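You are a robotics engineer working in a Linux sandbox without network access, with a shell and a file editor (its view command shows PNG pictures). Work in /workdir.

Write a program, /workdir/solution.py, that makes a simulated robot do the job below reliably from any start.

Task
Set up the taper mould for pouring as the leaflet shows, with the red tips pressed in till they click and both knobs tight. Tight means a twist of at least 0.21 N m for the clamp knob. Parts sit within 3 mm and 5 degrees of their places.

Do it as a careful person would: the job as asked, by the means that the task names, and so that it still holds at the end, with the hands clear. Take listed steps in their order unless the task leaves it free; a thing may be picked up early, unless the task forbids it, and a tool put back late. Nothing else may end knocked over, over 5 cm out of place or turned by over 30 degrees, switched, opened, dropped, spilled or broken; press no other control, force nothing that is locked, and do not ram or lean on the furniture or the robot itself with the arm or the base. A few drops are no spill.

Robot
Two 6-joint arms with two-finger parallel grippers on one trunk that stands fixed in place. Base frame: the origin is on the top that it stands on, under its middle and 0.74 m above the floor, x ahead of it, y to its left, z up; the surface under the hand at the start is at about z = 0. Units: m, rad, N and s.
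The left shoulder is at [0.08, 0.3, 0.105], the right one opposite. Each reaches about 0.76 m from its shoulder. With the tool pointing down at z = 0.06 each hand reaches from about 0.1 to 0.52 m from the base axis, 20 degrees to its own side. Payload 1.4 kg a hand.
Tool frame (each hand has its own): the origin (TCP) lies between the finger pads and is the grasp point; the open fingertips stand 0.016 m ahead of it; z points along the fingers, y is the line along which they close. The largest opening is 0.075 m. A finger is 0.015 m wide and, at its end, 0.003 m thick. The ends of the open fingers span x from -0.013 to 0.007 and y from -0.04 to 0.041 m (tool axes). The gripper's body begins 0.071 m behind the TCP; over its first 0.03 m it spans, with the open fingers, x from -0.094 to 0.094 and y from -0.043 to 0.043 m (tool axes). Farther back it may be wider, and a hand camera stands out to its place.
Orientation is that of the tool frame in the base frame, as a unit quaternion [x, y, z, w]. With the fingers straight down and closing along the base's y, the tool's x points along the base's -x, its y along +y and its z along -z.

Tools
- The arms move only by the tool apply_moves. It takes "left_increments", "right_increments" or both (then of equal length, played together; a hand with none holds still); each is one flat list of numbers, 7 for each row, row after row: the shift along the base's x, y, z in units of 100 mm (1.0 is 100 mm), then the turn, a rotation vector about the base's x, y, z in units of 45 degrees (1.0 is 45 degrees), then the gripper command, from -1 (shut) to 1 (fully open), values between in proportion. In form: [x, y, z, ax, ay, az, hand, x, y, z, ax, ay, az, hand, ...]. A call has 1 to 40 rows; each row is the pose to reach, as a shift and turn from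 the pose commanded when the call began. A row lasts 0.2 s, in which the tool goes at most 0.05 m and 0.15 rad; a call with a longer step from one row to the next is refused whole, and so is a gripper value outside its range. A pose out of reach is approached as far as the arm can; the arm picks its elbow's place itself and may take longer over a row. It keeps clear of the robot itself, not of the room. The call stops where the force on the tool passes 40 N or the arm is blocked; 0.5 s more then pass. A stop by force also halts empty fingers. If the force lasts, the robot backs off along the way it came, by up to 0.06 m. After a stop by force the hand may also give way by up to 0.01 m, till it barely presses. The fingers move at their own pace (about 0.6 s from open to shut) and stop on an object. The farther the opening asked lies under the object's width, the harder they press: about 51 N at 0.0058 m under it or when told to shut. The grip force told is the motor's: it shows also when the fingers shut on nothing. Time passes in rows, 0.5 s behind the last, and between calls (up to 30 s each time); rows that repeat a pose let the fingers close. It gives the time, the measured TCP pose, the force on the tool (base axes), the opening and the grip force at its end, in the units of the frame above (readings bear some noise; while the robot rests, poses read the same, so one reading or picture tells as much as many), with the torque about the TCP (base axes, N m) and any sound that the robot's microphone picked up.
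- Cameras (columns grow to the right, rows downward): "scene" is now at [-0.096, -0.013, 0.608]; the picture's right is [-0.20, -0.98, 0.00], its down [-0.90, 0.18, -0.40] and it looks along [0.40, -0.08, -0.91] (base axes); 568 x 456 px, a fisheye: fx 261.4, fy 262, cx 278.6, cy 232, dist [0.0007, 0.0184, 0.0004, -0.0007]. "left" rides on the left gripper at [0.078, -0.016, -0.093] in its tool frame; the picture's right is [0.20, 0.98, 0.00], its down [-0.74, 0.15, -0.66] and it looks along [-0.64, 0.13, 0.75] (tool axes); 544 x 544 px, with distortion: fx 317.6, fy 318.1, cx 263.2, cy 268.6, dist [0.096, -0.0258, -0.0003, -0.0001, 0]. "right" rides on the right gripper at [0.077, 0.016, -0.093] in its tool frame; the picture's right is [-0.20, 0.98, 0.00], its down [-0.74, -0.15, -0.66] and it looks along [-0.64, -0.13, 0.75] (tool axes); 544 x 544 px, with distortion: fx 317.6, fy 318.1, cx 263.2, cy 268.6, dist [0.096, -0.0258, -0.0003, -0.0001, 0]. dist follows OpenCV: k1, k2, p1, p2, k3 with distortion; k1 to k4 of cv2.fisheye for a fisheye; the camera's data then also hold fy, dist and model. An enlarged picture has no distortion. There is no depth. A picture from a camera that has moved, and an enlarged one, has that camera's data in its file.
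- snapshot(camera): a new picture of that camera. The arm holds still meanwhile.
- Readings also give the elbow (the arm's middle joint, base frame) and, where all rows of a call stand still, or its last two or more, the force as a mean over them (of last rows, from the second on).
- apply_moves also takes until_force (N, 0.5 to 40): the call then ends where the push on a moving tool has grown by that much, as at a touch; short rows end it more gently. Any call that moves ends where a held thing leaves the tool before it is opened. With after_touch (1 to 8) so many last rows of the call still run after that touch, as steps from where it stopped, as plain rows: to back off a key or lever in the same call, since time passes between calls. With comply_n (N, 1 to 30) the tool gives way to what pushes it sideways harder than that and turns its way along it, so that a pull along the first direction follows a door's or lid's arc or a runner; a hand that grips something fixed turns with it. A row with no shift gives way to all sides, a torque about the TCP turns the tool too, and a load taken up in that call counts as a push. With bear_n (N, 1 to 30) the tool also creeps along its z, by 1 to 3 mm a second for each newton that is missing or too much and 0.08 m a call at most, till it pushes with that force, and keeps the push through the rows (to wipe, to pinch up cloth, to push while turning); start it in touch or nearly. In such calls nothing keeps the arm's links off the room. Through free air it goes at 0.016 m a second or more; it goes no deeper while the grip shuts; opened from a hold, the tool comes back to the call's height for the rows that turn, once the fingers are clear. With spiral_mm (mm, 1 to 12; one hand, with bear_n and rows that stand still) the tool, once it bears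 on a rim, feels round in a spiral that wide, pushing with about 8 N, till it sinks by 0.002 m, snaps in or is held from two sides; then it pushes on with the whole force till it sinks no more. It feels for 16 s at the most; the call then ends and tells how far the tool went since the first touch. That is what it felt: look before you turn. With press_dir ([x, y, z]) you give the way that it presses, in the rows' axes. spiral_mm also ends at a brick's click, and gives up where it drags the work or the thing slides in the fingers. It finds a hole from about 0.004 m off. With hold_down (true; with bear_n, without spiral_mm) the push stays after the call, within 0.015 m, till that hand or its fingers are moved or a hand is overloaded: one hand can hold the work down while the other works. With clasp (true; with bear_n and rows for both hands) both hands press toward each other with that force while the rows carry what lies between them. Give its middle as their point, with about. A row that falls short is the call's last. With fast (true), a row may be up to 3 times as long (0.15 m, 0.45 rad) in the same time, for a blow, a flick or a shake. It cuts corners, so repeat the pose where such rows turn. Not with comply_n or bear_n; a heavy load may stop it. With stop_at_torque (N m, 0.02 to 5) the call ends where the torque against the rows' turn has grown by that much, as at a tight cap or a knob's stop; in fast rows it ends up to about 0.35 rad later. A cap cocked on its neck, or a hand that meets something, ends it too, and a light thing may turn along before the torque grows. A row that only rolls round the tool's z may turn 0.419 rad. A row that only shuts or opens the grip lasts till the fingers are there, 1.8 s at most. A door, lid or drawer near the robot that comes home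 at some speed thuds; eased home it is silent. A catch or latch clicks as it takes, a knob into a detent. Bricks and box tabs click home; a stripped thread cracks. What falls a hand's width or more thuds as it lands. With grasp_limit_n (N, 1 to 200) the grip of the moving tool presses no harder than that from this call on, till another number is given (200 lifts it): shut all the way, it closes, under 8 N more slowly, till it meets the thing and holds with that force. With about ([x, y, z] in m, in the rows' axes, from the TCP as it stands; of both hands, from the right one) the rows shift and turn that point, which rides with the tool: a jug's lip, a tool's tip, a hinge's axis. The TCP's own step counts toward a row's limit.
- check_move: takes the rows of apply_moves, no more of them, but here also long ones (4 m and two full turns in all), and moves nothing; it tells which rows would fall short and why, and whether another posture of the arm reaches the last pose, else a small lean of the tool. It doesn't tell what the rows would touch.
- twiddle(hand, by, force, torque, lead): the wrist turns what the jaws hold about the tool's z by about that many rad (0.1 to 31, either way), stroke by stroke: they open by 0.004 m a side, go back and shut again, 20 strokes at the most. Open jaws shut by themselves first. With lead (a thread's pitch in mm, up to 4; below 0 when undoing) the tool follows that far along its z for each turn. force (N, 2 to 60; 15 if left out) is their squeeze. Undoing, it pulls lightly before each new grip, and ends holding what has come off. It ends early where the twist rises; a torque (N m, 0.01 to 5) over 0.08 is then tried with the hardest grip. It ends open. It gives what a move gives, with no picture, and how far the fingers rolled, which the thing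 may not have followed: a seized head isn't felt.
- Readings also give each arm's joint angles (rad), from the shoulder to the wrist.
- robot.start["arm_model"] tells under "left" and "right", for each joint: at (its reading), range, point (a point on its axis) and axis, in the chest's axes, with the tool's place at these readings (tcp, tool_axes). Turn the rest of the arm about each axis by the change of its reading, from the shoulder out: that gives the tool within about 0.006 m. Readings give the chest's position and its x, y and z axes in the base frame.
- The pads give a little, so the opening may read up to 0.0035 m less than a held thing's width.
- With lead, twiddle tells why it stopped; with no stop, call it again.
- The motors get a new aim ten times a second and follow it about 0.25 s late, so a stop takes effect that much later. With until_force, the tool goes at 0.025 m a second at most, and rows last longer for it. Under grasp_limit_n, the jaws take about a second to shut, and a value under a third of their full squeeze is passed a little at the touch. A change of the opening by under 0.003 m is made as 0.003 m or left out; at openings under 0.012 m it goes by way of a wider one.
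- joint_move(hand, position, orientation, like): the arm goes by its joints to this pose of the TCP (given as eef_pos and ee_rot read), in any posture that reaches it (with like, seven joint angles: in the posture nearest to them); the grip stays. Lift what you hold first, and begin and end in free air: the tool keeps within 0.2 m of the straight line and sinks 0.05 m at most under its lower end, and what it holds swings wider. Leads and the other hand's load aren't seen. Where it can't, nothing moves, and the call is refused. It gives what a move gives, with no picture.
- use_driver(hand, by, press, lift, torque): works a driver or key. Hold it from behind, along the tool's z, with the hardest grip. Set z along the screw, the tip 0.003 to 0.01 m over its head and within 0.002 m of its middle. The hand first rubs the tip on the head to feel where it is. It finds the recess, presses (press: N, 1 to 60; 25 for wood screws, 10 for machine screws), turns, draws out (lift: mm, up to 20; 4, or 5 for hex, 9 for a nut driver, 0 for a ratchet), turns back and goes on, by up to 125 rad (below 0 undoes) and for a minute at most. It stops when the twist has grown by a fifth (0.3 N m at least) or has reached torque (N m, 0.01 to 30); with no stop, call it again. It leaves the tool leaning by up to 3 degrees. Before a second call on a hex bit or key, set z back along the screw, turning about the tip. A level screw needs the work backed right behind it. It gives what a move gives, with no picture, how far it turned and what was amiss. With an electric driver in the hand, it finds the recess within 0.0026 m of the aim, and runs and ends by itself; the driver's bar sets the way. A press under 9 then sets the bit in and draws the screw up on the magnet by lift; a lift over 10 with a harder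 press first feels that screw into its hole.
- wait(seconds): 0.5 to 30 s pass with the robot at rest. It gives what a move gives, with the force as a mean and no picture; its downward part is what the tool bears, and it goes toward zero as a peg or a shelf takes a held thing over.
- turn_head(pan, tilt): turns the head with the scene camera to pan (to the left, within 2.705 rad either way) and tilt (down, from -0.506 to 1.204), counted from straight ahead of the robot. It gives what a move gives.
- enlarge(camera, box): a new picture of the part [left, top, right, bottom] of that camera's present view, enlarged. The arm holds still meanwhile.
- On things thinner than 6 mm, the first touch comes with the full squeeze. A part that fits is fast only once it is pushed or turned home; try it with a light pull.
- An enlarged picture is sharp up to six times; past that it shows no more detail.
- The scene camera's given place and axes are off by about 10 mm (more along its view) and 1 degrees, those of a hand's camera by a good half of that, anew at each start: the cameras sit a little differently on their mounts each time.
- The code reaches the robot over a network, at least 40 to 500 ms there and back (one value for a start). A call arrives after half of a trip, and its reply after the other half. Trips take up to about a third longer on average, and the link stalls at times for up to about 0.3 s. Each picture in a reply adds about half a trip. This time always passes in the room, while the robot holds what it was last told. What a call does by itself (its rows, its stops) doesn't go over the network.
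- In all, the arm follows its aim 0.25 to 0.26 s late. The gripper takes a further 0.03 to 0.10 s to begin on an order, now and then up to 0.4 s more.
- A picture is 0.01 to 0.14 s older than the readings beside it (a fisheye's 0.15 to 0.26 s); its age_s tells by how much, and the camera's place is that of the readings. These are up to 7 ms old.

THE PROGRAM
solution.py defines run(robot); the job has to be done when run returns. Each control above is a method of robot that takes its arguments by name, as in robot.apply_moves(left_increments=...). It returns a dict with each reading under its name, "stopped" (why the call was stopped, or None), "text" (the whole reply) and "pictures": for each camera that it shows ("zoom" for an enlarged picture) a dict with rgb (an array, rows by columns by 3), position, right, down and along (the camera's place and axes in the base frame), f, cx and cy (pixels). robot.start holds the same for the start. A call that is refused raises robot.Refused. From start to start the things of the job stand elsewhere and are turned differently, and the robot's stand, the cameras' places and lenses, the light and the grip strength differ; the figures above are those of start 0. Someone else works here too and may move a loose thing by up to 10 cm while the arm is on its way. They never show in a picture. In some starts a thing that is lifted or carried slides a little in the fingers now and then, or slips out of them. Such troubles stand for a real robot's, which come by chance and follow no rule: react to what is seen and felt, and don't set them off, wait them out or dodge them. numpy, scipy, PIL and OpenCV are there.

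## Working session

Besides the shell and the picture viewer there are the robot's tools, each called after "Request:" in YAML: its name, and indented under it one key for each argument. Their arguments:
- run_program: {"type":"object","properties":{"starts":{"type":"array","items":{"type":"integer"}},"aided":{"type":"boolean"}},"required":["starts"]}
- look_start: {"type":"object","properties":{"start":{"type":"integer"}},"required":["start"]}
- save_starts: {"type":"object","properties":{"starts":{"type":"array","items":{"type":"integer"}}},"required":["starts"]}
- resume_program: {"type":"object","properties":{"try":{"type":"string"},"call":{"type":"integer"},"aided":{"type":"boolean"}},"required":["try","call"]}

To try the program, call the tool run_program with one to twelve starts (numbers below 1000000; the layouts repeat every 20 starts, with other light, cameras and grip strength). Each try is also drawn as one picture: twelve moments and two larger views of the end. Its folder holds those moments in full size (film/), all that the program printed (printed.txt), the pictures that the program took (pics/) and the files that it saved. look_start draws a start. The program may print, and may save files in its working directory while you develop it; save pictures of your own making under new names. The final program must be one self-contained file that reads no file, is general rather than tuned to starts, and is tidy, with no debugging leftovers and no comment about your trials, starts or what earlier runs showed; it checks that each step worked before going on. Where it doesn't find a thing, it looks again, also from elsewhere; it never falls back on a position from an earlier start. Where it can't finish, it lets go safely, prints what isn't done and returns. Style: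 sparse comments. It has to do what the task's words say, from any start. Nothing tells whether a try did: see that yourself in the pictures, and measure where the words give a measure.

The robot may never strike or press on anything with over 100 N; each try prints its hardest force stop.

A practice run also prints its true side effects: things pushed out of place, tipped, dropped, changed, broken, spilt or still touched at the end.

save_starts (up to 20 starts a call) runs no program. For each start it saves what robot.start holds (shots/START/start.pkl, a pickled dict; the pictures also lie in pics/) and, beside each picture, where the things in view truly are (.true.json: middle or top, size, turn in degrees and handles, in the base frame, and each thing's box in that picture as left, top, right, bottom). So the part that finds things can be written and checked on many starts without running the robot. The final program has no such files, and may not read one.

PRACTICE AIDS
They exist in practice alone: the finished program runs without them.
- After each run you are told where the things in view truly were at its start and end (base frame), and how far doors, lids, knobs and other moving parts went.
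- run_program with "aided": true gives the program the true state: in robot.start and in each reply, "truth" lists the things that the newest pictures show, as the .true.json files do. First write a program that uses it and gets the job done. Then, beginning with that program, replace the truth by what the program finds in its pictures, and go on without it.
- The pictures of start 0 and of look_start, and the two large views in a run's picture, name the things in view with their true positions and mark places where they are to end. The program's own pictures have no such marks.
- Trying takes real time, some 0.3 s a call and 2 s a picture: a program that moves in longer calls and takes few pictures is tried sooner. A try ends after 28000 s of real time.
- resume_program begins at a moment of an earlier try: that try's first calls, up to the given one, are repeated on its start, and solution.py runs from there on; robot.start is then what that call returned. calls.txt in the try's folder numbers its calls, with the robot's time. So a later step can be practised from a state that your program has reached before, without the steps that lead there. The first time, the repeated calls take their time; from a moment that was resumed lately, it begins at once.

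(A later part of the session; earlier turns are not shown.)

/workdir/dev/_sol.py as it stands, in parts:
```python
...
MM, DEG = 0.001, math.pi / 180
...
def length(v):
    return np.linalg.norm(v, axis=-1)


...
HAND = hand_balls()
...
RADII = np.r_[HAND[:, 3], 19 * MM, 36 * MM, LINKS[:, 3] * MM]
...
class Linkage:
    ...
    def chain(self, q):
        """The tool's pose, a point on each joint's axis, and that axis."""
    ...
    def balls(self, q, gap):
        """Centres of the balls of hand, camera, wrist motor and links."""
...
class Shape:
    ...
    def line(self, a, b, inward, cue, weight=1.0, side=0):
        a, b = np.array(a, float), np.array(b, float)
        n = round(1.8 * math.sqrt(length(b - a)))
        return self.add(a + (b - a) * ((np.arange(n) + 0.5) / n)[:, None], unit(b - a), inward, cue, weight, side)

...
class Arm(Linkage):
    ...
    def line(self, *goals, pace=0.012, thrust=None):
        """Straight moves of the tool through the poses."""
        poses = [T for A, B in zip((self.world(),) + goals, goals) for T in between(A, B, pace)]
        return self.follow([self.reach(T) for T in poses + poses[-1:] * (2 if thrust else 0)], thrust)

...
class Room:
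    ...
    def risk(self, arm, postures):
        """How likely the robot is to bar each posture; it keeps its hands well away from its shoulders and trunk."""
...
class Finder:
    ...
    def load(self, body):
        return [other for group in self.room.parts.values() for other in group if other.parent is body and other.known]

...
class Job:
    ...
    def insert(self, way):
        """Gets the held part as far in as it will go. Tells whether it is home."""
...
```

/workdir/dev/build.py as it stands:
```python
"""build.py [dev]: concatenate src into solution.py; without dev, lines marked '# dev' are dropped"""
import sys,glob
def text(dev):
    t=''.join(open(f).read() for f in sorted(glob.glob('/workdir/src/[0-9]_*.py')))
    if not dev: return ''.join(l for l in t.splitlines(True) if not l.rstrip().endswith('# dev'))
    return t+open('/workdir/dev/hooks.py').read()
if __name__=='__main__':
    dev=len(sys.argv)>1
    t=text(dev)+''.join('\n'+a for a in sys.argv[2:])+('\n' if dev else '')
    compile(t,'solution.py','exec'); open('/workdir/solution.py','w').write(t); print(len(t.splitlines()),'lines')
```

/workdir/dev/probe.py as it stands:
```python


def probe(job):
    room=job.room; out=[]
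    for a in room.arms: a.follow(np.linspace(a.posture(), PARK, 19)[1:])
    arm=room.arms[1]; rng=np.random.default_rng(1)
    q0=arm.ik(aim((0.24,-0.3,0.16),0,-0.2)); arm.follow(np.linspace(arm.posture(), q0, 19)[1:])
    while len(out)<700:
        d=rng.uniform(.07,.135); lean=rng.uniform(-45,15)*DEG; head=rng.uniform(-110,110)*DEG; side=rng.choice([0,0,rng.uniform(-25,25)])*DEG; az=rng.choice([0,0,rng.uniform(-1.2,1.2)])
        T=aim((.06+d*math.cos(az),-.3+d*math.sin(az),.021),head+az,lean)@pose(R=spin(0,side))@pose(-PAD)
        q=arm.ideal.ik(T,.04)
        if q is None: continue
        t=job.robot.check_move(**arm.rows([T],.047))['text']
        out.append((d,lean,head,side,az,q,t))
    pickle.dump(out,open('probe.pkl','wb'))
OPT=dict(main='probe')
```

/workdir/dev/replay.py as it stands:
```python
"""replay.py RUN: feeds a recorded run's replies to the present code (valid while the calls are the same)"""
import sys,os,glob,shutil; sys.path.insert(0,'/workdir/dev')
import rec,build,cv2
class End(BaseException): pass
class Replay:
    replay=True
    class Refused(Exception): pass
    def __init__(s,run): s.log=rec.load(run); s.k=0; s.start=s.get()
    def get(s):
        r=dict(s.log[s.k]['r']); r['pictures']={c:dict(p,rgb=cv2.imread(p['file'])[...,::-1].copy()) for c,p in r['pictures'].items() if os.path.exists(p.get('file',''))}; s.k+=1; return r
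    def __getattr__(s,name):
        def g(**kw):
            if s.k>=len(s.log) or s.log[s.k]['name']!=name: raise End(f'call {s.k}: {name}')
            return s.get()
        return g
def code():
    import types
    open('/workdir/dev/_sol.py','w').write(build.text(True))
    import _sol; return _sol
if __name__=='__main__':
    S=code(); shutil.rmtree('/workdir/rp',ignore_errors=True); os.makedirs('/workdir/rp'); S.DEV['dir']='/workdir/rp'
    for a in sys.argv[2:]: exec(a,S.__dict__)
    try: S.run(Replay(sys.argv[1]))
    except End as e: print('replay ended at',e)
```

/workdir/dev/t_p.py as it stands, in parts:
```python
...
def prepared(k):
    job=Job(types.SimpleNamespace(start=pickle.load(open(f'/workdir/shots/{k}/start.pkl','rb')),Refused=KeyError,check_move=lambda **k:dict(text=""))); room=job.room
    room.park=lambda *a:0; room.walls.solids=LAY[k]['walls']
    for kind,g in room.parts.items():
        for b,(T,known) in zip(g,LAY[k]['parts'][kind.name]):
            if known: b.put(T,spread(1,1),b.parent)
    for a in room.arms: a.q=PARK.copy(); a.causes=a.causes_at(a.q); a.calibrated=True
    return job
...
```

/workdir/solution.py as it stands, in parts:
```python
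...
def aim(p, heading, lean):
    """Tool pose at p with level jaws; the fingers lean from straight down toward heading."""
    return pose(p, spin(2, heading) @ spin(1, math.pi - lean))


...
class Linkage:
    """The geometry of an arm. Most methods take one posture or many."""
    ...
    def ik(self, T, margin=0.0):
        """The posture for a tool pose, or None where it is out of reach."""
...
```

```bash
cd /workdir; sed -i 's/aim((0.24,-0.3,0.16),0,-0.2)/aim((0.25,-0.3,0.10),0,-0.15)/' dev/probe.py; python3 dev/build.py dev "$(cat dev/probe.py)"; python3 -c "
import solution as S; print(S.Linkage('right').ik(S.aim((0.25,-0.3,0.10),0,-0.15),.05))"; rm -rf __pycache__
```

```text
2333 lines
[0.   0.   1.96 1.33 1.57 0.  ]
```

Request:
run_program:
  starts: [73]
  aided: true

```text
start 73: the program ran to its end; ended at 120 s after 703 calls; force stops 0; side effects: none; picture: runs/036_start73/film.png
truly, at the start (base frame, m): mould base middle [0.275, 0.046, 0.068], turned -88.0 degrees; mould tube middle [0.394, 0.447, 0.06], turned -96.0 degrees; wick pin middle [0.365, -0.165, 0.085], turned -80.0 degrees; mould tube middle [0.389, 0.399, 0.06], turned -96.0 degrees; wick pin middle [0.373, -0.21, 0.085], turned -80.0 degrees; mould tube middle [0.384, 0.352, 0.06], turned -96.0 degrees; wick pin middle [0.381, -0.254, 0.085], turned -80.0 degrees; mould tube middle [0.379, 0.304, 0.06], turned -96.0 degrees; wick pin middle [0.39, -0.298, 0.085], turned -80.0 degrees; mould tube middle [0.374, 0.256, 0.06], turned -96.0 degrees; wick pin middle [0.398, -0.343, 0.085], turned -80.0 degrees; tube brace middle [0.48, -0.115, 0.017], turned -89.0 degrees; pouring trough middle [0.48, 0.254, 0.014], turned -85.0 degrees; wick bridge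 middle [0.393, 0.096, 0.006], turned 83.0 degrees; mould tip middle [0.228, 0.27, 0.012], turned 146.0 degrees; mould tip middle [0.167, 0.517, 0.012], turned -46.0 degrees
truly, at the end (base frame, m): mould base middle [0.275, 0.046, 0.068], turned -88.0 degrees; mould tube middle [0.394, 0.447, 0.06], turned -96.0 degrees; wick pin middle [0.365, -0.165, 0.085], turned -80.0 degrees; mould tube middle [0.389, 0.399, 0.06], turned -96.0 degrees; wick pin middle [0.373, -0.21, 0.085], turned -80.0 degrees; mould tube middle [0.384, 0.352, 0.06], turned -96.0 degrees; wick pin middle [0.381, -0.254, 0.085], turned -80.0 degrees; mould tube middle [0.379, 0.304, 0.06], turned -96.0 degrees; wick pin middle [0.39, -0.298, 0.085], turned -80.0 degrees; mould tube middle [0.374, 0.256, 0.06], turned -96.0 degrees; wick pin middle [0.398, -0.343, 0.085], turned -80.0 degrees; tube brace middle [0.48, -0.115, 0.017], turned -89.0 degrees; pouring trough middle [0.48, 0.254, 0.014], turned -85.0 degrees; wick bridge middle [0.393, 0.096, 0.006], turned 83.0 degrees; mould tip middle [0.228, 0.27, 0.012], turned 146.0 degrees; mould tip middle [0.151, 0.417, 0.012], turned 6.0 degrees
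```

```bash
cd /workdir/dev; cat > /tmp/t4.py <<'EOF'
import pickle,numpy as np,collections,re,cv2
D=pickle.load(open('/workdir/runs/036_start73/probe.pkl','rb'))
C=collections.Counter(re.sub(r'-?[\d.]+','#',d[-1]) for d in D)
for k,v in C.most_common(): print(v,k[:230])
im=np.full((620,1500,3),255,'u1')
for d,lean,head,side,az,q,t in D:
    ok='every row' in t; alt='another posture' in t
    col=(0,160,0) if ok else (255,128,0) if alt else (0,0,255)
    k=min(int((d-.07)/.013),4)
    p=(int(k*300+150+np.degrees(head)*1.3),int(100-np.degrees(lean)*4.4)+(310 if side else 0))
    cv2.circle(im,p,4,col,-1 if az==0 else 1)
for k in range(5):
    cv2.putText(im,'d %d-%d'%(70+13*k,83+13*k),(k*300+100,20),0,.6,(0,0,0)); cv2.line(im,(k*300,0),(k*300,620),(0,0,0))
for l in (0,-20,-30,-40): cv2.line(im,(0,int(100-l*4.4)),(1500,int(100-l*4.4)),(200,200,200))
cv2.imwrite('/tmp/p.png',im)
EOF
python3 /tmp/t4.py
```

```text
269 right hand would fall short: row # (row #: the arm would meet the robot's body; short by # m and # rad; no clear posture reaches the last pose from here; it does with the tool turned by [#, #, #] rad about the base axes)
244 every row is in reach
184 right hand would fall short: row # (row #: the arm would meet the robot's body; short by # m and # rad; no clear posture reaches the last pose from here)
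3 right hand would fall short: row # (row #: the arm would meet the robot's body; short by # m and # rad; another posture of the arm reaches the last pose)
```

View /tmp/p.png

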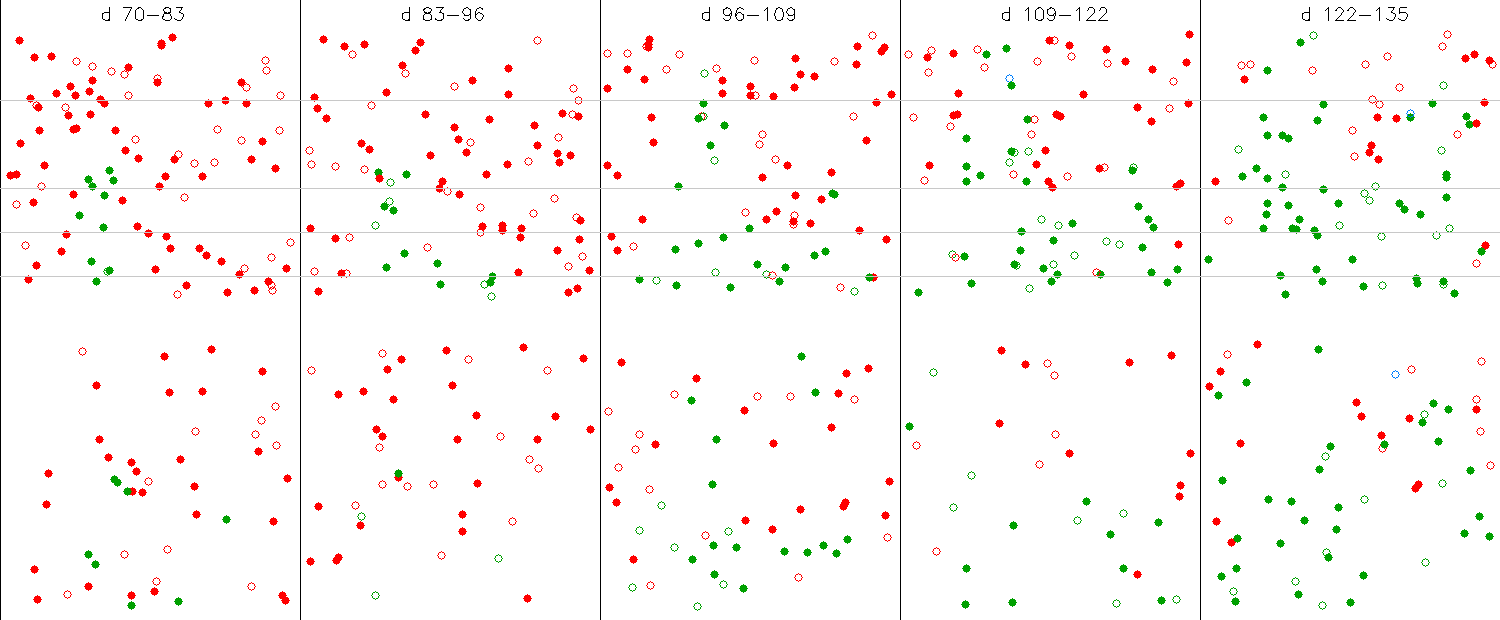

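```bash
cd /workdir/dev; cat > /tmp/t5.py <<'EOF'
import sys; sys.path.insert(0,'/workdir/dev')
from t_p import *
from scipy.optimize import differential_evolution as de
D=pickle.load(open('/workdir/runs/036_start73/probe.pkl','rb'))
L=Linkage('right'); Q=np.array([d[5] for d in D]); ok=np.array(['every row' in d[-1] for d in D])
T,pts,ax=L.chain(Q); B=L.balls(Q,.047)
job=prepared(13); room=job.room; arm=room.arms[1]; r=room.risk(arm,Q+arm.errors[0])
for lo in np.arange(0,1.01,.1): m=(r>=lo)&(r<lo+.1); print('%.1f'%lo,m.sum(),'%.2f'%ok[m].mean())
def seg(P,a,b):
    t=np.clip(((P-a)*(b-a)).sum(-1)/((b-a)**2).sum(-1),0,1); return length(P-a-t[...,None]*(b-a))
def depth(x):
    cam=(T@np.r_[x[:3]*MM,1])[:,:3]
    a,b=np.array([.06+x[3]*MM,-.3,x[4]*MM]),np.array([.06+x[3]*MM,-.3,x[5]*MM])
    d1=x[6]*MM-seg(cam,a,b)
    d2=(x[7]*MM+RADII[:len(HAND)]-seg(B[:,:len(HAND)],a,b)).max(1)
    d3=x[8]*MM-seg(cam,pts[:,1],pts[:,2])
    return np.max([d1,d2,d3],0)
def loss(x): return np.logaddexp(0,np.where(ok,1,-1)*depth(x)/.002).sum()
res=de(loss,[(60,110),(-10,40),(-130,-70),(-10,30),(-50,60),(60,200),(50,130),(20,90),(0,100)],maxiter=60,popsize=12,seed=1)
print(res.x,res.fun,((depth(res.x)<0)!=ok).sum())
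EOF
python3 /tmp/t5.py
```

```text
0.0 26 1.00
0.1 44 0.95
0.2 40 0.90
0.3 50 0.66
0.4 58 0.66
0.5 78 0.32
0.6 78 0.31
0.7 71 0.21
0.8 53 0.06
0.9 54 0.04
1.0 148 0.00
[  71.07   19.93 -100.77  -10.     60.     68.8    78.61   80.77   65.42] 250.53058343360235 79
```

```bash
cd /workdir; sed -n 1195,1275p runs/034_start76/notes.txt | grep -v "travel" | cut -c1-190
```

```text
[934 1792s]   lower 0 [-1.6  1.9 27.2] [0.7 0.6 0.9] F [0.9, 0.2, 1.0] Mz 0.01 gap 12.9  true [0.343, 0.035, 0.117] [0.04, 0.194] 1
[935 1794s]   lower 1 [-0.3  3.7 10.2] [0.9 0.4 0.9] F [1.3, 1.8, 0.7] Mz 0.02 gap 12.9  true [0.342, 0.034, 0.101] [0.024, 0.178] 1
[936 1797s]   lower 1 [-2.9  0.7  1.8] [0.2 0.9 0.8] F [1.8, 0.4, 2.1] Mz -0.05 gap 12.9  true [0.344, 0.036, 0.092] [0.015, 0.17] 1
[937 1798s]   lower 4 [-2.5  1.5  0.8] [0.4 0.9 0.6] F [-0.3, 0.3, 6.7] Mz -0.03 gap 12.9  true [0.344, 0.036, 0.092] [0.015, 0.169] 1
[939 1799s]   see#521 right base n=321 shown=0.54 share=0.65 chi=6 [-0.1  1.2 -0.6] [-0.   0.1 -0.1]
[939 1799s]   see#522 right bridge n=86 shown=0.41 share=0.86 chi=2 [-0.   0.1 -0.1] [ 0.  -0.1  0. ]
[939 1799s]   see#523 right pin n=19 shown=0.25 share=0.74 chi=1 [-0.   0.1 -0.1] [ 0. -0.  0.]
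[940 1799s]   see#524 right bridge n=86 shown=0.41 share=0.85 chi=2 [-0.   0.1 -0. ] [ 0.  -0.1  0.1]
[940 1799s]   see#525 right pin n=18 shown=0.24 share=0.78 chi=1 [ 0.1  0.3 -0. ] [ 0.1 -0.1  0. ]
[941 1799s]   see#526 scene base n=653 shown=0.76 share=0.78 chi=2 [ 0.1 -0.  -0.1] [ 0.  0. -0.]
[941 1799s]   see#527 scene bridge n=104 shown=0.45 share=0.85 chi=8 [-0.1  0.  -0.2] [-0. -0. -0.]
[941 1799s] down [-2.8  2.1  2.9] [0.5 1.2 1.4] F [-3.2, -1.2, -1.2] Mz -0.07 gap 12.9  true [0.344, 0.035, 0.093] [0.015, 0.17] 1
[942 1799s]   see#528 right base n=322 shown=0.54 share=0.64 chi=1 [-0.1  0.1 -0.1] [-0.  0. -0.]
[942 1799s]   see#529 right base n=321 shown=0.54 share=0.66 chi=1 [-0.2  0.3 -0.1] [-0.   0.  -0.2]
[942 1799s]   see#530 right bridge n=86 shown=0.41 share=0.85 chi=1 [-0.   0.  -0.1] [ 0.  -0.1  0. ]
[942 1799s]   see#531 right pin n=18 shown=0.24 share=0.78 chi=1 [ 0.   0.2 -0. ] [ 0.1 -0.1  0. ]
[943 1799s]   see#532 right bridge n=86 shown=0.41 share=0.86 chi=1 [-0.  -0.  -0.1] [ 0. -0.  0.]
[943 1799s]   see#533 right pin n=16 shown=0.21 share=0.75 chi=1 [ 0.1  0.1 -0. ] [ 0. -0.  0.]
[944 1799s]   see#534 scene base n=653 shown=0.76 share=0.79 chi=2 [ 0.1 -0.  -0.1] [ 0.  0. -0.]
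[944 1799s]   see#535 scene bridge n=104 shown=0.45 share=0.82 chi=9 [-0.1 -0.  -0.2] [-0. -0. -0.]
[944 1799s] hover [-2.6  2.4  2.9] [0.6 1.1 1.4] F [-3.2, -1.2, -1.2] Mz -0.07 gap 12.9  true [0.344, 0.035, 0.093] [0.016, 0.17] 1
[945 1804s]   lower 0 [-1.7  0.7  2.5] [0.3 0.7 0.9] F [0.3, -0.5, 5.5] Mz 0.03 gap 12.9  true [0.344, 0.036, 0.092] [0.015, 0.169] 1
[946 1805s]   lower 4 [-0.9  1.1  1.2] [0.5 0.5 0.7] F [-1.3, -1.5, 6.4] Mz 0.04 gap 12.9  true [0.344, 0.036, 0.092] [0.015, 0.169] 1
[947 1807s]   lower 6 [-0.2  1.   0.8] [0.3 0.3 0.5] F [-1.7, -1.0, 7.6] Mz 0.01 gap 12.9  true [0.343, 0.037, 0.092] [0.015, 0.169] 1
[949 1816s] felt [0.  1.1 1.7] [0.6 0.2 0.8] F [-2.3, -0.6, 1.1] Mz -0.03 gap 12.9  true [0.344, 0.036, 0.092] [0.015, 0.169] 0
[950 1818s]   lower 0 [-0.8 -0.3  2.2] [0.1 0.6 0.8] F [0.0, 0.3, 2.0] Mz -0.04 gap 12.9  true [0.344, 0.036, 0.092] [0.015, 0.169] 1
[951 1819s]   lower 4 [-0.7  0.5  1.5] [0.3 0.5 0.8] F [-0.9, 0.8, 3.8] Mz 0.01 gap 12.9  true [0.344, 0.036, 0.092] [0.015, 0.169] 1
[953 1820s]   see#536 right base n=331 shown=0.53 share=0.60 chi=2 [-0.7 -0.6 -0.2] [-0.1  0.   0.1]
[953 1820s]   see#537 right base n=332 shown=0.54 share=0.62 chi=1 [-1.  -0.5 -0.3] [-0.1  0.  -0.1]
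[953 1820s]   see#538 right bridge n=86 shown=0.40 share=0.81 chi=2 [ 0.1  0.2 -0. ] [-0. -0.  0.]
[953 1820s]   see#539 right pin n=19 shown=0.25 share=0.89 chi=3 [0.4 0.7 0.2] [ 0.1  0.  -0. ]
[954 1820s]   see#540 right bridge n=88 shown=0.41 share=0.84 chi=1 [ 0.   0.1 -0.1] [-0. -0.  0.]
[954 1820s]   see#541 right pin n=19 shown=0.25 share=0.84 chi=2 [ 0.1  0.3 -0.1] [ 0.1 -0.   0. ]
[955 1820s]   see#542 scene base n=637 shown=0.74 share=0.81 chi=2 [ 0.1 -0.  -0.1] [ 0.  0. -0.]
[955 1820s]   see#543 scene bridge n=104 shown=0.45 share=0.82 chi=10 [-0.   0.  -0.2] [-0. -0. -0.]
[955 1820s] down [-1.6  1.5  3. ] [0.3 0.8 0.9] F [-1.9, -0.9, -0.6] Mz 0.03 gap 12.9  true [0.344, 0.036, 0.093] [0.015, 0.17] 1
[957 1824s]   see#544 right pin n=28 shown=0.36 share=0.96 chi=4 [ 0.2 -0.2 -2. ] [-1.6  0.3 -0. ]
[957 1824s] released [-1.5  1.2  1.2] [-1.3  1.1  0.9] F [-0.2, 0.7, -2.1] Mz -0.08 gap 21.8  true [0.343, 0.036, 0.089] [0.012, 0.166] 0
[957 1824s] !!!! TROUBLE the pin is not right down
[959 1829s]   see#545 scene base n=860 shown=1.00 share=0.75 chi=1 [-0.  0. -0.] [-0.1  0.  -0. ]
[961 1829s]   see#546 scene pin block n=122 shown=1.00 share=1.00 chi=15 [ 0.3  0.3 -0.3] [-0.1 -0.  -0.1]
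[962 1829s] ==== PLAN pin right cost 8.6 lean 54 0.0
[964 1835s]   see#547 right bridge n=123 shown=0.45 share=0.71 chi=4 [0.5 0.7 0.4] [-0.1  0.1  0.2]
[964 1835s]   see#548 right pin n=27 shown=0.35 share=0.96 chi=3 [ 0.  -1.5 -0.2] [-0.2  0.2  0. ]
[964 1835s]     pin [355.   26.5  90.1] yaw -174.6 tilt 2.0 sd [1.3 2.  0.3] true [343.  36.  89.] 6.0 0
[966 1838s]   see#549 right pin n=19 shown=0.25 share=0.53 chi=4 [ 0.2 -1.  -1. ] [-0.1 -0.1  0. ]
[966 1838s] at grip [ 2.07 -0.71  2.02]
[968 1841s]   see#550 right pin n=19 shown=0.25 share=0.47 chi=7 [ 0.3 -0.8 -1.6] [-0.1 -0.1  0. ]
[968 1841s] at grip [ 1.47 -0.44 -0.57]
[969 1843s] shut 12.9 38.4
[971 1844s]   see#551 right pin n=19 shown=0.25 share=0.95 chi=1 [ 0.  -0.3 -0.8] [ 0. -0. -0.]
[971 1844s] in hand [-0.73 -0.11 -0.91] [-0.16  0.2  -0.14] gap 12.9 true [0.343, 0.036, 0.091] [0.013, 0.168] 1
[972 1844s]   see#552 right base n=302 shown=0.45 share=0.72 chi=6 [-1.1 -0.1 -0.1] [-0.   0.2  0. ]
[972 1844s]   see#553 right bridge n=94 shown=0.41 share=0.68 chi=1 [ 0.   0.  -0.1] [ 0.  0. -0.]
[972 1844s]   see#554 right pin n=19 shown=0.25 share=0.95 chi=4 [ 0.3  0.4 -0.1] [ 0.3 -0.  -0. ]
[973 1844s]   see#555 right bridge n=94 shown=0.41 share=0.74 chi=1 [ 0.   0.  -0.1] [ 0.  0. -0.]
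[973 1844s]   see#556 right pin n=20 shown=0.26 share=0.95 chi=4 [ 0.3  0.3 -0.1] [ 0.3 -0.  -0. ]
[974 1844s]   see#557 scene base n=626 shown=0.73 share=0.78 chi=1 [ 0.  -0.1 -0. ] [ 0.  0. -0.]
[974 1844s]   see#558 scene bridge n=90 shown=0.39 share=0.86 chi=6 [ 0.1  0.  -0.1] [-0. -0. -0.]
[974 1844s] hover [-1.3  0.1  1.7] [-1.   1.2  0. ] F [-1.6, -2.1, -1.2] Mz 0.05 gap 12.9  true [0.343, 0.036, 0.091] [0.014, 0.168] 1
[975 1847s]   lower 0 [1.5 1.8 1.2] [-0.1  0.  -0.1] F [-3.7, -4.0, -0.5] Mz 0.03 gap 12.9  true [0.342, 0.036, 0.09] [0.013, 0.167] 2
[977 1848s]   see#559 right base n=317 shown=0.46 share=0.67 chi=5 [-0.8 -0.7 -0.1] [0.  0.  0.1]
[977 1848s]   see#560 right bridge n=86 shown=0.38 share=0.68 chi=2 [ 0.2  0.2 -0.1] [-0.  0.  0.]
[977 1848s]   see#561 right pin n=20 shown=0.26 share=0.95 chi=2 [ 0.2 -0.1 -0.2] [0.1 0.  0. ]
[978 1848s]   see#562 right bridge n=85 shown=0.38 share=0.72 chi=2 [ 0.   0.1 -0. ] [ 0.  0. -0.]
[978 1848s]   see#563 right pin n=20 shown=0.26 share=0.95 chi=1 [0.1 0.  0. ] [0.1 0.  0. ]
[979 1848s]   see#564 scene base n=638 shown=0.75 share=0.78 chi=1 [-0.1  0.   0.1] [-0. -0. -0.]
[979 1848s]   see#565 scene bridge n=91 shown=0.39 share=0.75 chi=9 [ 0.2 -0.   0.1] [-0. -0. -0.]
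[979 1848s] down [1.9 2.4 1.4] [ 0.1 -0.1  0.1] F [0.4, 0.7, 0.7] Mz 0.01 gap 12.9  true [0.342, 0.036, 0.09] [0.013, 0.168] 1
[981 1852s]   see#566 right pin n=29 shown=0.38 share=0.72 chi=1 [-0.1  0.  -0.9] [-0.6  0.2 -0. ]
[981 1852s] released [1.8 2.4 0.6] [-0.5  0.1  0.1] F [1.3, 3.0, 1.3] Mz -0.06 gap 21.8  true [0.343, 0.037, 0.089] [0.012, 0.167] 0
[981 1852s] SEATED pin 
[981 1852s] ==== PLAN pin right cost 6.6 lean 54 -0.04
[983 1858s]   see#567 right pin block n=110 shown=0.90 share=0.81 chi=3 [-1.   0.2 -0.6] [ 0.1  0.  -0. ]
[983 1858s]   see#568 right pin n=59 shown=0.77 share=0.79 chi=1 [-0.7  0.6 -0.5] [ 0.2  0.  -0. ]
[983 1858s]   see#569 right pin n=51 shown=0.66 share=0.87 chi=1 [-0.1 -0.  -0.1] [ 0.1 -0.2 -0. ]
[983 1858s]   see#570 right pin n=51 shown=0.66 share=0.84 chi=0 [ 0.  0. -0.] [ 0.  -0.1 -0. ]
[983 1858s]     pin [ 348.4 -348.7   85. ] yaw 74.5 tilt 0.8 sd [0.5 0.5 0.1] true [ 343. -341.   85.] -104.0 1
```

```bash
cd /workdir; sed -n 1262,1300p runs/034_start70/notes.txt | grep -v "travel" | cut -c1-150; echo; sed -n 562,576p runs/034_start69/notes.txt | cut -c1-150; echo; sed -n 770,830p runs/034_start76/notes.txt | grep -v see# | cut -c1-90 | awk '{printf "%s | ", $0} NR%3==0{print ""}' | sed 's/  */ /g; s/tighten//g'
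```

```text
[1030 1942s]   see#540 right base n=137 shown=0.28 share=0.72 chi=7 [ 1.7 -0.8 -4.2] [-0.4 -0.6  0. ]
[1032 1942s]   see#541 scene base n=433 shown=0.52 share=0.70 chi=0 [ 0.  0. -0.] [-0. -0. -0.]
[1032 1942s]   see#542 scene bridge n=65 shown=0.28 share=0.49 chi=23 [ 0.3  0.2 -0.2] [-0.1  0.  -0.1]
[1032 1942s] down [-0.   0.8  1.9] [ 0.  -0.2  0.1] F [-0.9, -0.4, -0.4] Mz -0.01 gap 12.9  true [0.257, 0.259, 0.091] [0.014, 0.169] 1
[1035 1946s]   see#543 scene pin n=14 shown=0.18 share=1.00 chi=2 [-0.1  0.7 -0.4] [-0.1  0.2  0. ]
[1035 1946s] released [-0.1  1.5  1.5] [-0.1 -0.   0.1] F [1.2, 2.4, -0.3] Mz -0.04 gap 21.8  true [0.257, 0.258, 0.089] [0.012, 0.166] 0
[1035 1946s] SEATED pin 
[1035 1946s] ==== PLAN pin right cost 9.1 lean 63 0.04
[1037 1953s]   see#544 right pin block n=96 shown=0.80 share=0.23 chi=10 [ 3.4 -0.1  1.3] [-0.1 -0.3  0. ]
[1037 1953s]   see#545 right pin block n=96 shown=0.80 share=0.53 chi=8 [7.1 2.7 1.3] [-0.2  0.1 -0.5]
[1037 1953s]   see#546 right pin n=50 shown=0.66 share=0.15 chi=5 [ 2.3 -0.6  0.5] [-0.1 -0.4  0. ]
[1037 1953s]   see#547 right pin n=50 shown=0.66 share=0.63 chi=5 [ 1.8 -0.3  1.2] [-0.   2.5 -0. ]
[1038 1953s] !!!! TROUBLE the pin block is not where it was
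[1040 1958s]   see#548 scene base n=826 shown=1.00 share=0.70 chi=1 [ 0.  0. -0.] [-0.  0.  0.]
[1042 1958s]   see#549 scene pin block n=122 shown=1.00 share=0.18 chi=5 [-0.2  0.2 -0. ] [-0.  -0.1 -0.1]
[1042 1958s]   see#550 scene pin block n=122 shown=1.00 share=0.55 chi=4 [3.9 4.7 0. ] [-0.  -0.   0.7]
[1042 1958s]   see#551 scene pin n=61 shown=0.79 share=0.91 chi=54 [-0.1  0.4 -0.1] [-1.   2.4 -0. ]
[1042 1958s]   see#552 scene pin n=61 shown=0.79 share=0.98 chi=3 [ 0.3  2.4 -0. ] [-0.2  2.4 -0. ]
[1042 1958s]   see#553 scene pin n=61 shown=0.79 share=0.90 chi=34 [ 0.9  6.2 -0.2] [0.9 1.1 0. ]
[1044 1958s] ==== PLAN pin right cost 9.9 lean 63 0.04
[1046 1965s]   see#554 right pin block n=96 shown=0.80 share=0.11 chi=1 [-1.  -0.6  0.1] [-0.1  0.1 -0. ]
[1046 1965s]   see#555 right pin block n=94 shown=0.78 share=0.46 chi=6 [9.7 1.5 1.1] [-0.1 -0.2 -0.8]
[1046 1965s]   see#556 right pin n=50 shown=0.66 share=0.15 chi=1 [-0.6 -0.2  0.2] [-0.  0. -0.]
[1046 1965s]   see#557 right pin n=48 shown=0.63 share=0.67 chi=13 [12.   1.6  0.7] [ 0.3 -1.3  0. ]
[1046 1965s]   see#558 right pin n=46 shown=0.61 share=0.13 chi=3 [1.5 0.9 0.1] [ 0.2 -0.2  0. ]
[1046 1965s]   see#559 right pin n=45 shown=0.59 share=0.45 chi=15 [11.7  3.9  0.2] [ 1.1 -1.3  0. ]
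[1047 1965s]   see#560 scene pin block n=71 shown=0.58 share=0.82 chi=6 [ 0.1  0.1 -0.1] [ 0.   0.1 -0. ]
[1047 1965s]   see#561 scene pin n=61 shown=0.79 share=0.95 chi=4 [ 0.1  0.5 -0. ] [0.2 0.2 0. ]
[1047 1965s]   see#562 right pin n=48 shown=0.63 share=0.66 chi=0 [ 0.3 -0.1  0. ] [-0.2 -0.1  0. ]
[1047 1965s]     pin [ 214.6 -143.5   85. ] yaw 96.5 tilt 1.8 sd [1.2 3.  0.2] true [ 204. -160.   85.] -86.0 1
[1049 1968s]   see#563 right pin n=53 shown=0.69 share=0.41 chi=15 [-2.3 -0.4  0.7] [-0.7  0.2 -0.1]
[1049 1968s] at grip [-0.14 -3.76 -1.81]
[1051 1971s]   see#564 right pin n=53 shown=0.69 share=0.51 chi=17 [-3.3 -2.   0.5] [-0.9  0.3 -0.1]
[1051 1971s] at grip [-0.43 -2.87  0.37]
[1052 1973s] shut 12.6 42.6
[1054 1976s]   see#565 right pin n=42 shown=0.55 share=0.88 chi=9 [-2.2 -0.1  1.9] [-0.2  0.9 -0. ]

[410 716s] INSPECT tube True [ 0.08 -0.05 -0.12] True true [0.3, -0.001, 0.072] [0.022, 0.122] 0
[411 716s]   see#263 scene tube n=53 shown=0.62 share=0.99 chi=1 [ 0.1 -0.1  0. ] [ 0.1 -0.  -0. ]
[411 716s] INSPECT tube True [ 0.09 -0.13  0.05] True true [0.299, 0.038, 0.072] [0.022, 0.122] 0
[411 716s] ==== PLAN trough left cost 1.7 lean 30 0.0
[411 716s] travel left tries 0 cost 17 rows 17 hit 0.0
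[413 725s]   see#264 left trough n=225 shown=0.76 share=0.15 chi=4 [-0.4  1.  -0.1] [0.2 0.1 0.3]
[413 725s]   see#265 left trough n=229 shown=0.79 share=0.46 chi=9 [-12.  -10.5  -0.4] [-0.6 -1.2  0.6]
[413 725s]   see#266 left trough n=290 shown=1.00 share=0.25 chi=2 [-5.5 -7.8  0.8] [-0.1  0.  -1.2]
[413 725s]   see#267 left trough n=254 shown=0.81 share=0.49 chi=5 [ 26.5 -10.2  -0.2] [0.1 0.1 0.1]
[413 725s]   see#268 left trough n=212 shown=0.67 share=0.61 chi=2 [-13.4 -10.2  -0.2] [0.1 0.1 0.2]
[413 725s]   see#269 left trough n=182 shown=0.57 share=0.90 chi=2 [-13.4 -10.1  -0.2] [0.1 0.  0.1]
[413 725s]   see#270 left trough n=254 shown=0.81 share=0.49 chi=2 [-13.5 -10.2  -0.2] [0.1 0.1 0.1]
[413 725s]   alias trough 0.00 0.0, 0.90 123.9
[413 725s] !!!! TROUBLE the trough lies otherwise than it seemed
[413 725s] travel left tries 0 cost 17 rows 17 hit 0.0

[618 1320s] at grip [ 1.38 -1.41 1.38] | [618 1320s] strokes -88.8084582452776 54.43099053742821 135.0 | [620 1325s] STOPPED right ['stopped in row 4 (right hand): the torque grew by the amount a | 
[620 1325s] stroke 0 z 122.70 yaw 50 [0.0, 0.1, -0.9] -0.07 31.6 ['stopped in row 4 (right | [622 1327s]  47.0 48.2 0.23 31.6 | [623 1328s]  44.8 46.8 0.1 31.6 | 
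[624 1330s]  41.8 43.4 0.17 31.6 | [625 1331s]  39.2 40.6 0.16 31.6 | [626 1332s]  36.6 38.1 0.15 31.6 | 
[627 1333s]  33.9 35.4 0.24 31.6 | [628 1334s]  31.8 33.2 0.1 31.6 | [629 1336s]  28.8 30.2 0.2 31.6 | 
[630 1337s]  26.4 27.8 0.11 31.6 | [631 1338s]  23.4 25.0 0.18 31.6 | [632 1339s]  20.9 22.2 0.12 31.6 | 
[636 1342s] knob at [147.95 -0.12 123.17] reckoned 122.5900232971253 | [637 1345s] STOPPED right ['stopped in row 4 (right hand): the torque grew by the amount a | [637 1345s] stroke 1 z 122.59 yaw 50 [-1.4, -0.4, -0.1] -0.02 32.0 ['stopped in row 4 (rig | 
[639 1348s]  47.1 48.2 0.1 32.0 | [640 1349s]  44.1 45.5 0.12 32.0 | [641 1350s]  41.2 42.3 0.13 32.0 | 
[642 1351s]  38.3 39.8 0.15 32.0 | [643 1353s]  35.6 37.1 0.12 32.0 | [646 1357s] STOPPED right ['stopped in row 4 (right hand): the torque grew by the amount a | 
[646 1357s] stroke 2 z 122.53 yaw 51 [-2.0, -0.4, 0.5] -0.01 32.0 ['stopped in row 4 (righ | [648 1360s]  48.4 49.4 0.14 32.0 | [649 1361s]  45.6 46.6 0.13 32.0 | 
[650 1362s]  42.8 44.1 0.11 32.0 | [651 1363s]  39.8 41.4 0.14 32.0 | [654 1368s] STOPPED right ['stopped in row 4 (right hand): the torque grew by the amount a | 
[654 1368s] stroke 3 z 122.49 yaw 53 [-2.4, -1.3, -0.3] -0.11 32.0 ['stopped in row 4 (rig | [656 1370s]  49.6 50.5 0.1 32.0 | [657 1372s]  46.5 48.2 0.16 32.0 | 
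[658 1373s]  43.9 45.5 0.14 32.0 | [659 1374s]  41.1 42.5 0.29 32.0 | [660 1375s]  39.4 41.0 0.15 32.0 | 
[661 1377s]  36.7 38.2 0.18 32.0 | [662 1378s]  34.2 35.5 0.14 32.0 | [663 1379s]  31.4 33.1 0.15 32.0 | 
[664 1380s]  28.7 31.0 0.25 32.0 | [665 1381s]  26.7 28.7 0.19 32.0 | [666 1383s]  24.3 26.5 0.22 32.0 | 
[667 1384s]  22.1 24.0 0.19 32.0 | [668 1385s]  19.7 21.5 0.21 32.0 | [669 1386s]  17.4 19.4 0.23 32.0 | 
[670 1387s]  15.3 17.8 0.3 32.0 | [671 1389s]  13.6 16.0 0.26 32.0 | [672 1390s]  11.7 14.0 0.3 32.0 | 
[673 1391s]  10.0 12.4 0.22 32.0 | [674 1392s]  7.8 10.1 0.24 32.0 | [675 1393s]  5.8 8.5 0.31 32.0 | 
[676 1395s]  4.2 6.8 0.4 32.0 | [677 1396s]  3.2 5.5 0.26 32.0 | [678 1397s]  1.3 3.7 0.33 32.0 | 
[679 1398s]  -0.1 2.6 0.31 32.0 | [680 1399s]  -1.7 0.8 0.33 32.0 | [681 1401s]  -3.2 -0.7 0.27 32.0 | 
[682 1402s]  -5.0 -2.8 0.24 32.0 | [683 1403s]  -7.1 -4.7 0.25 32.0 | 
```

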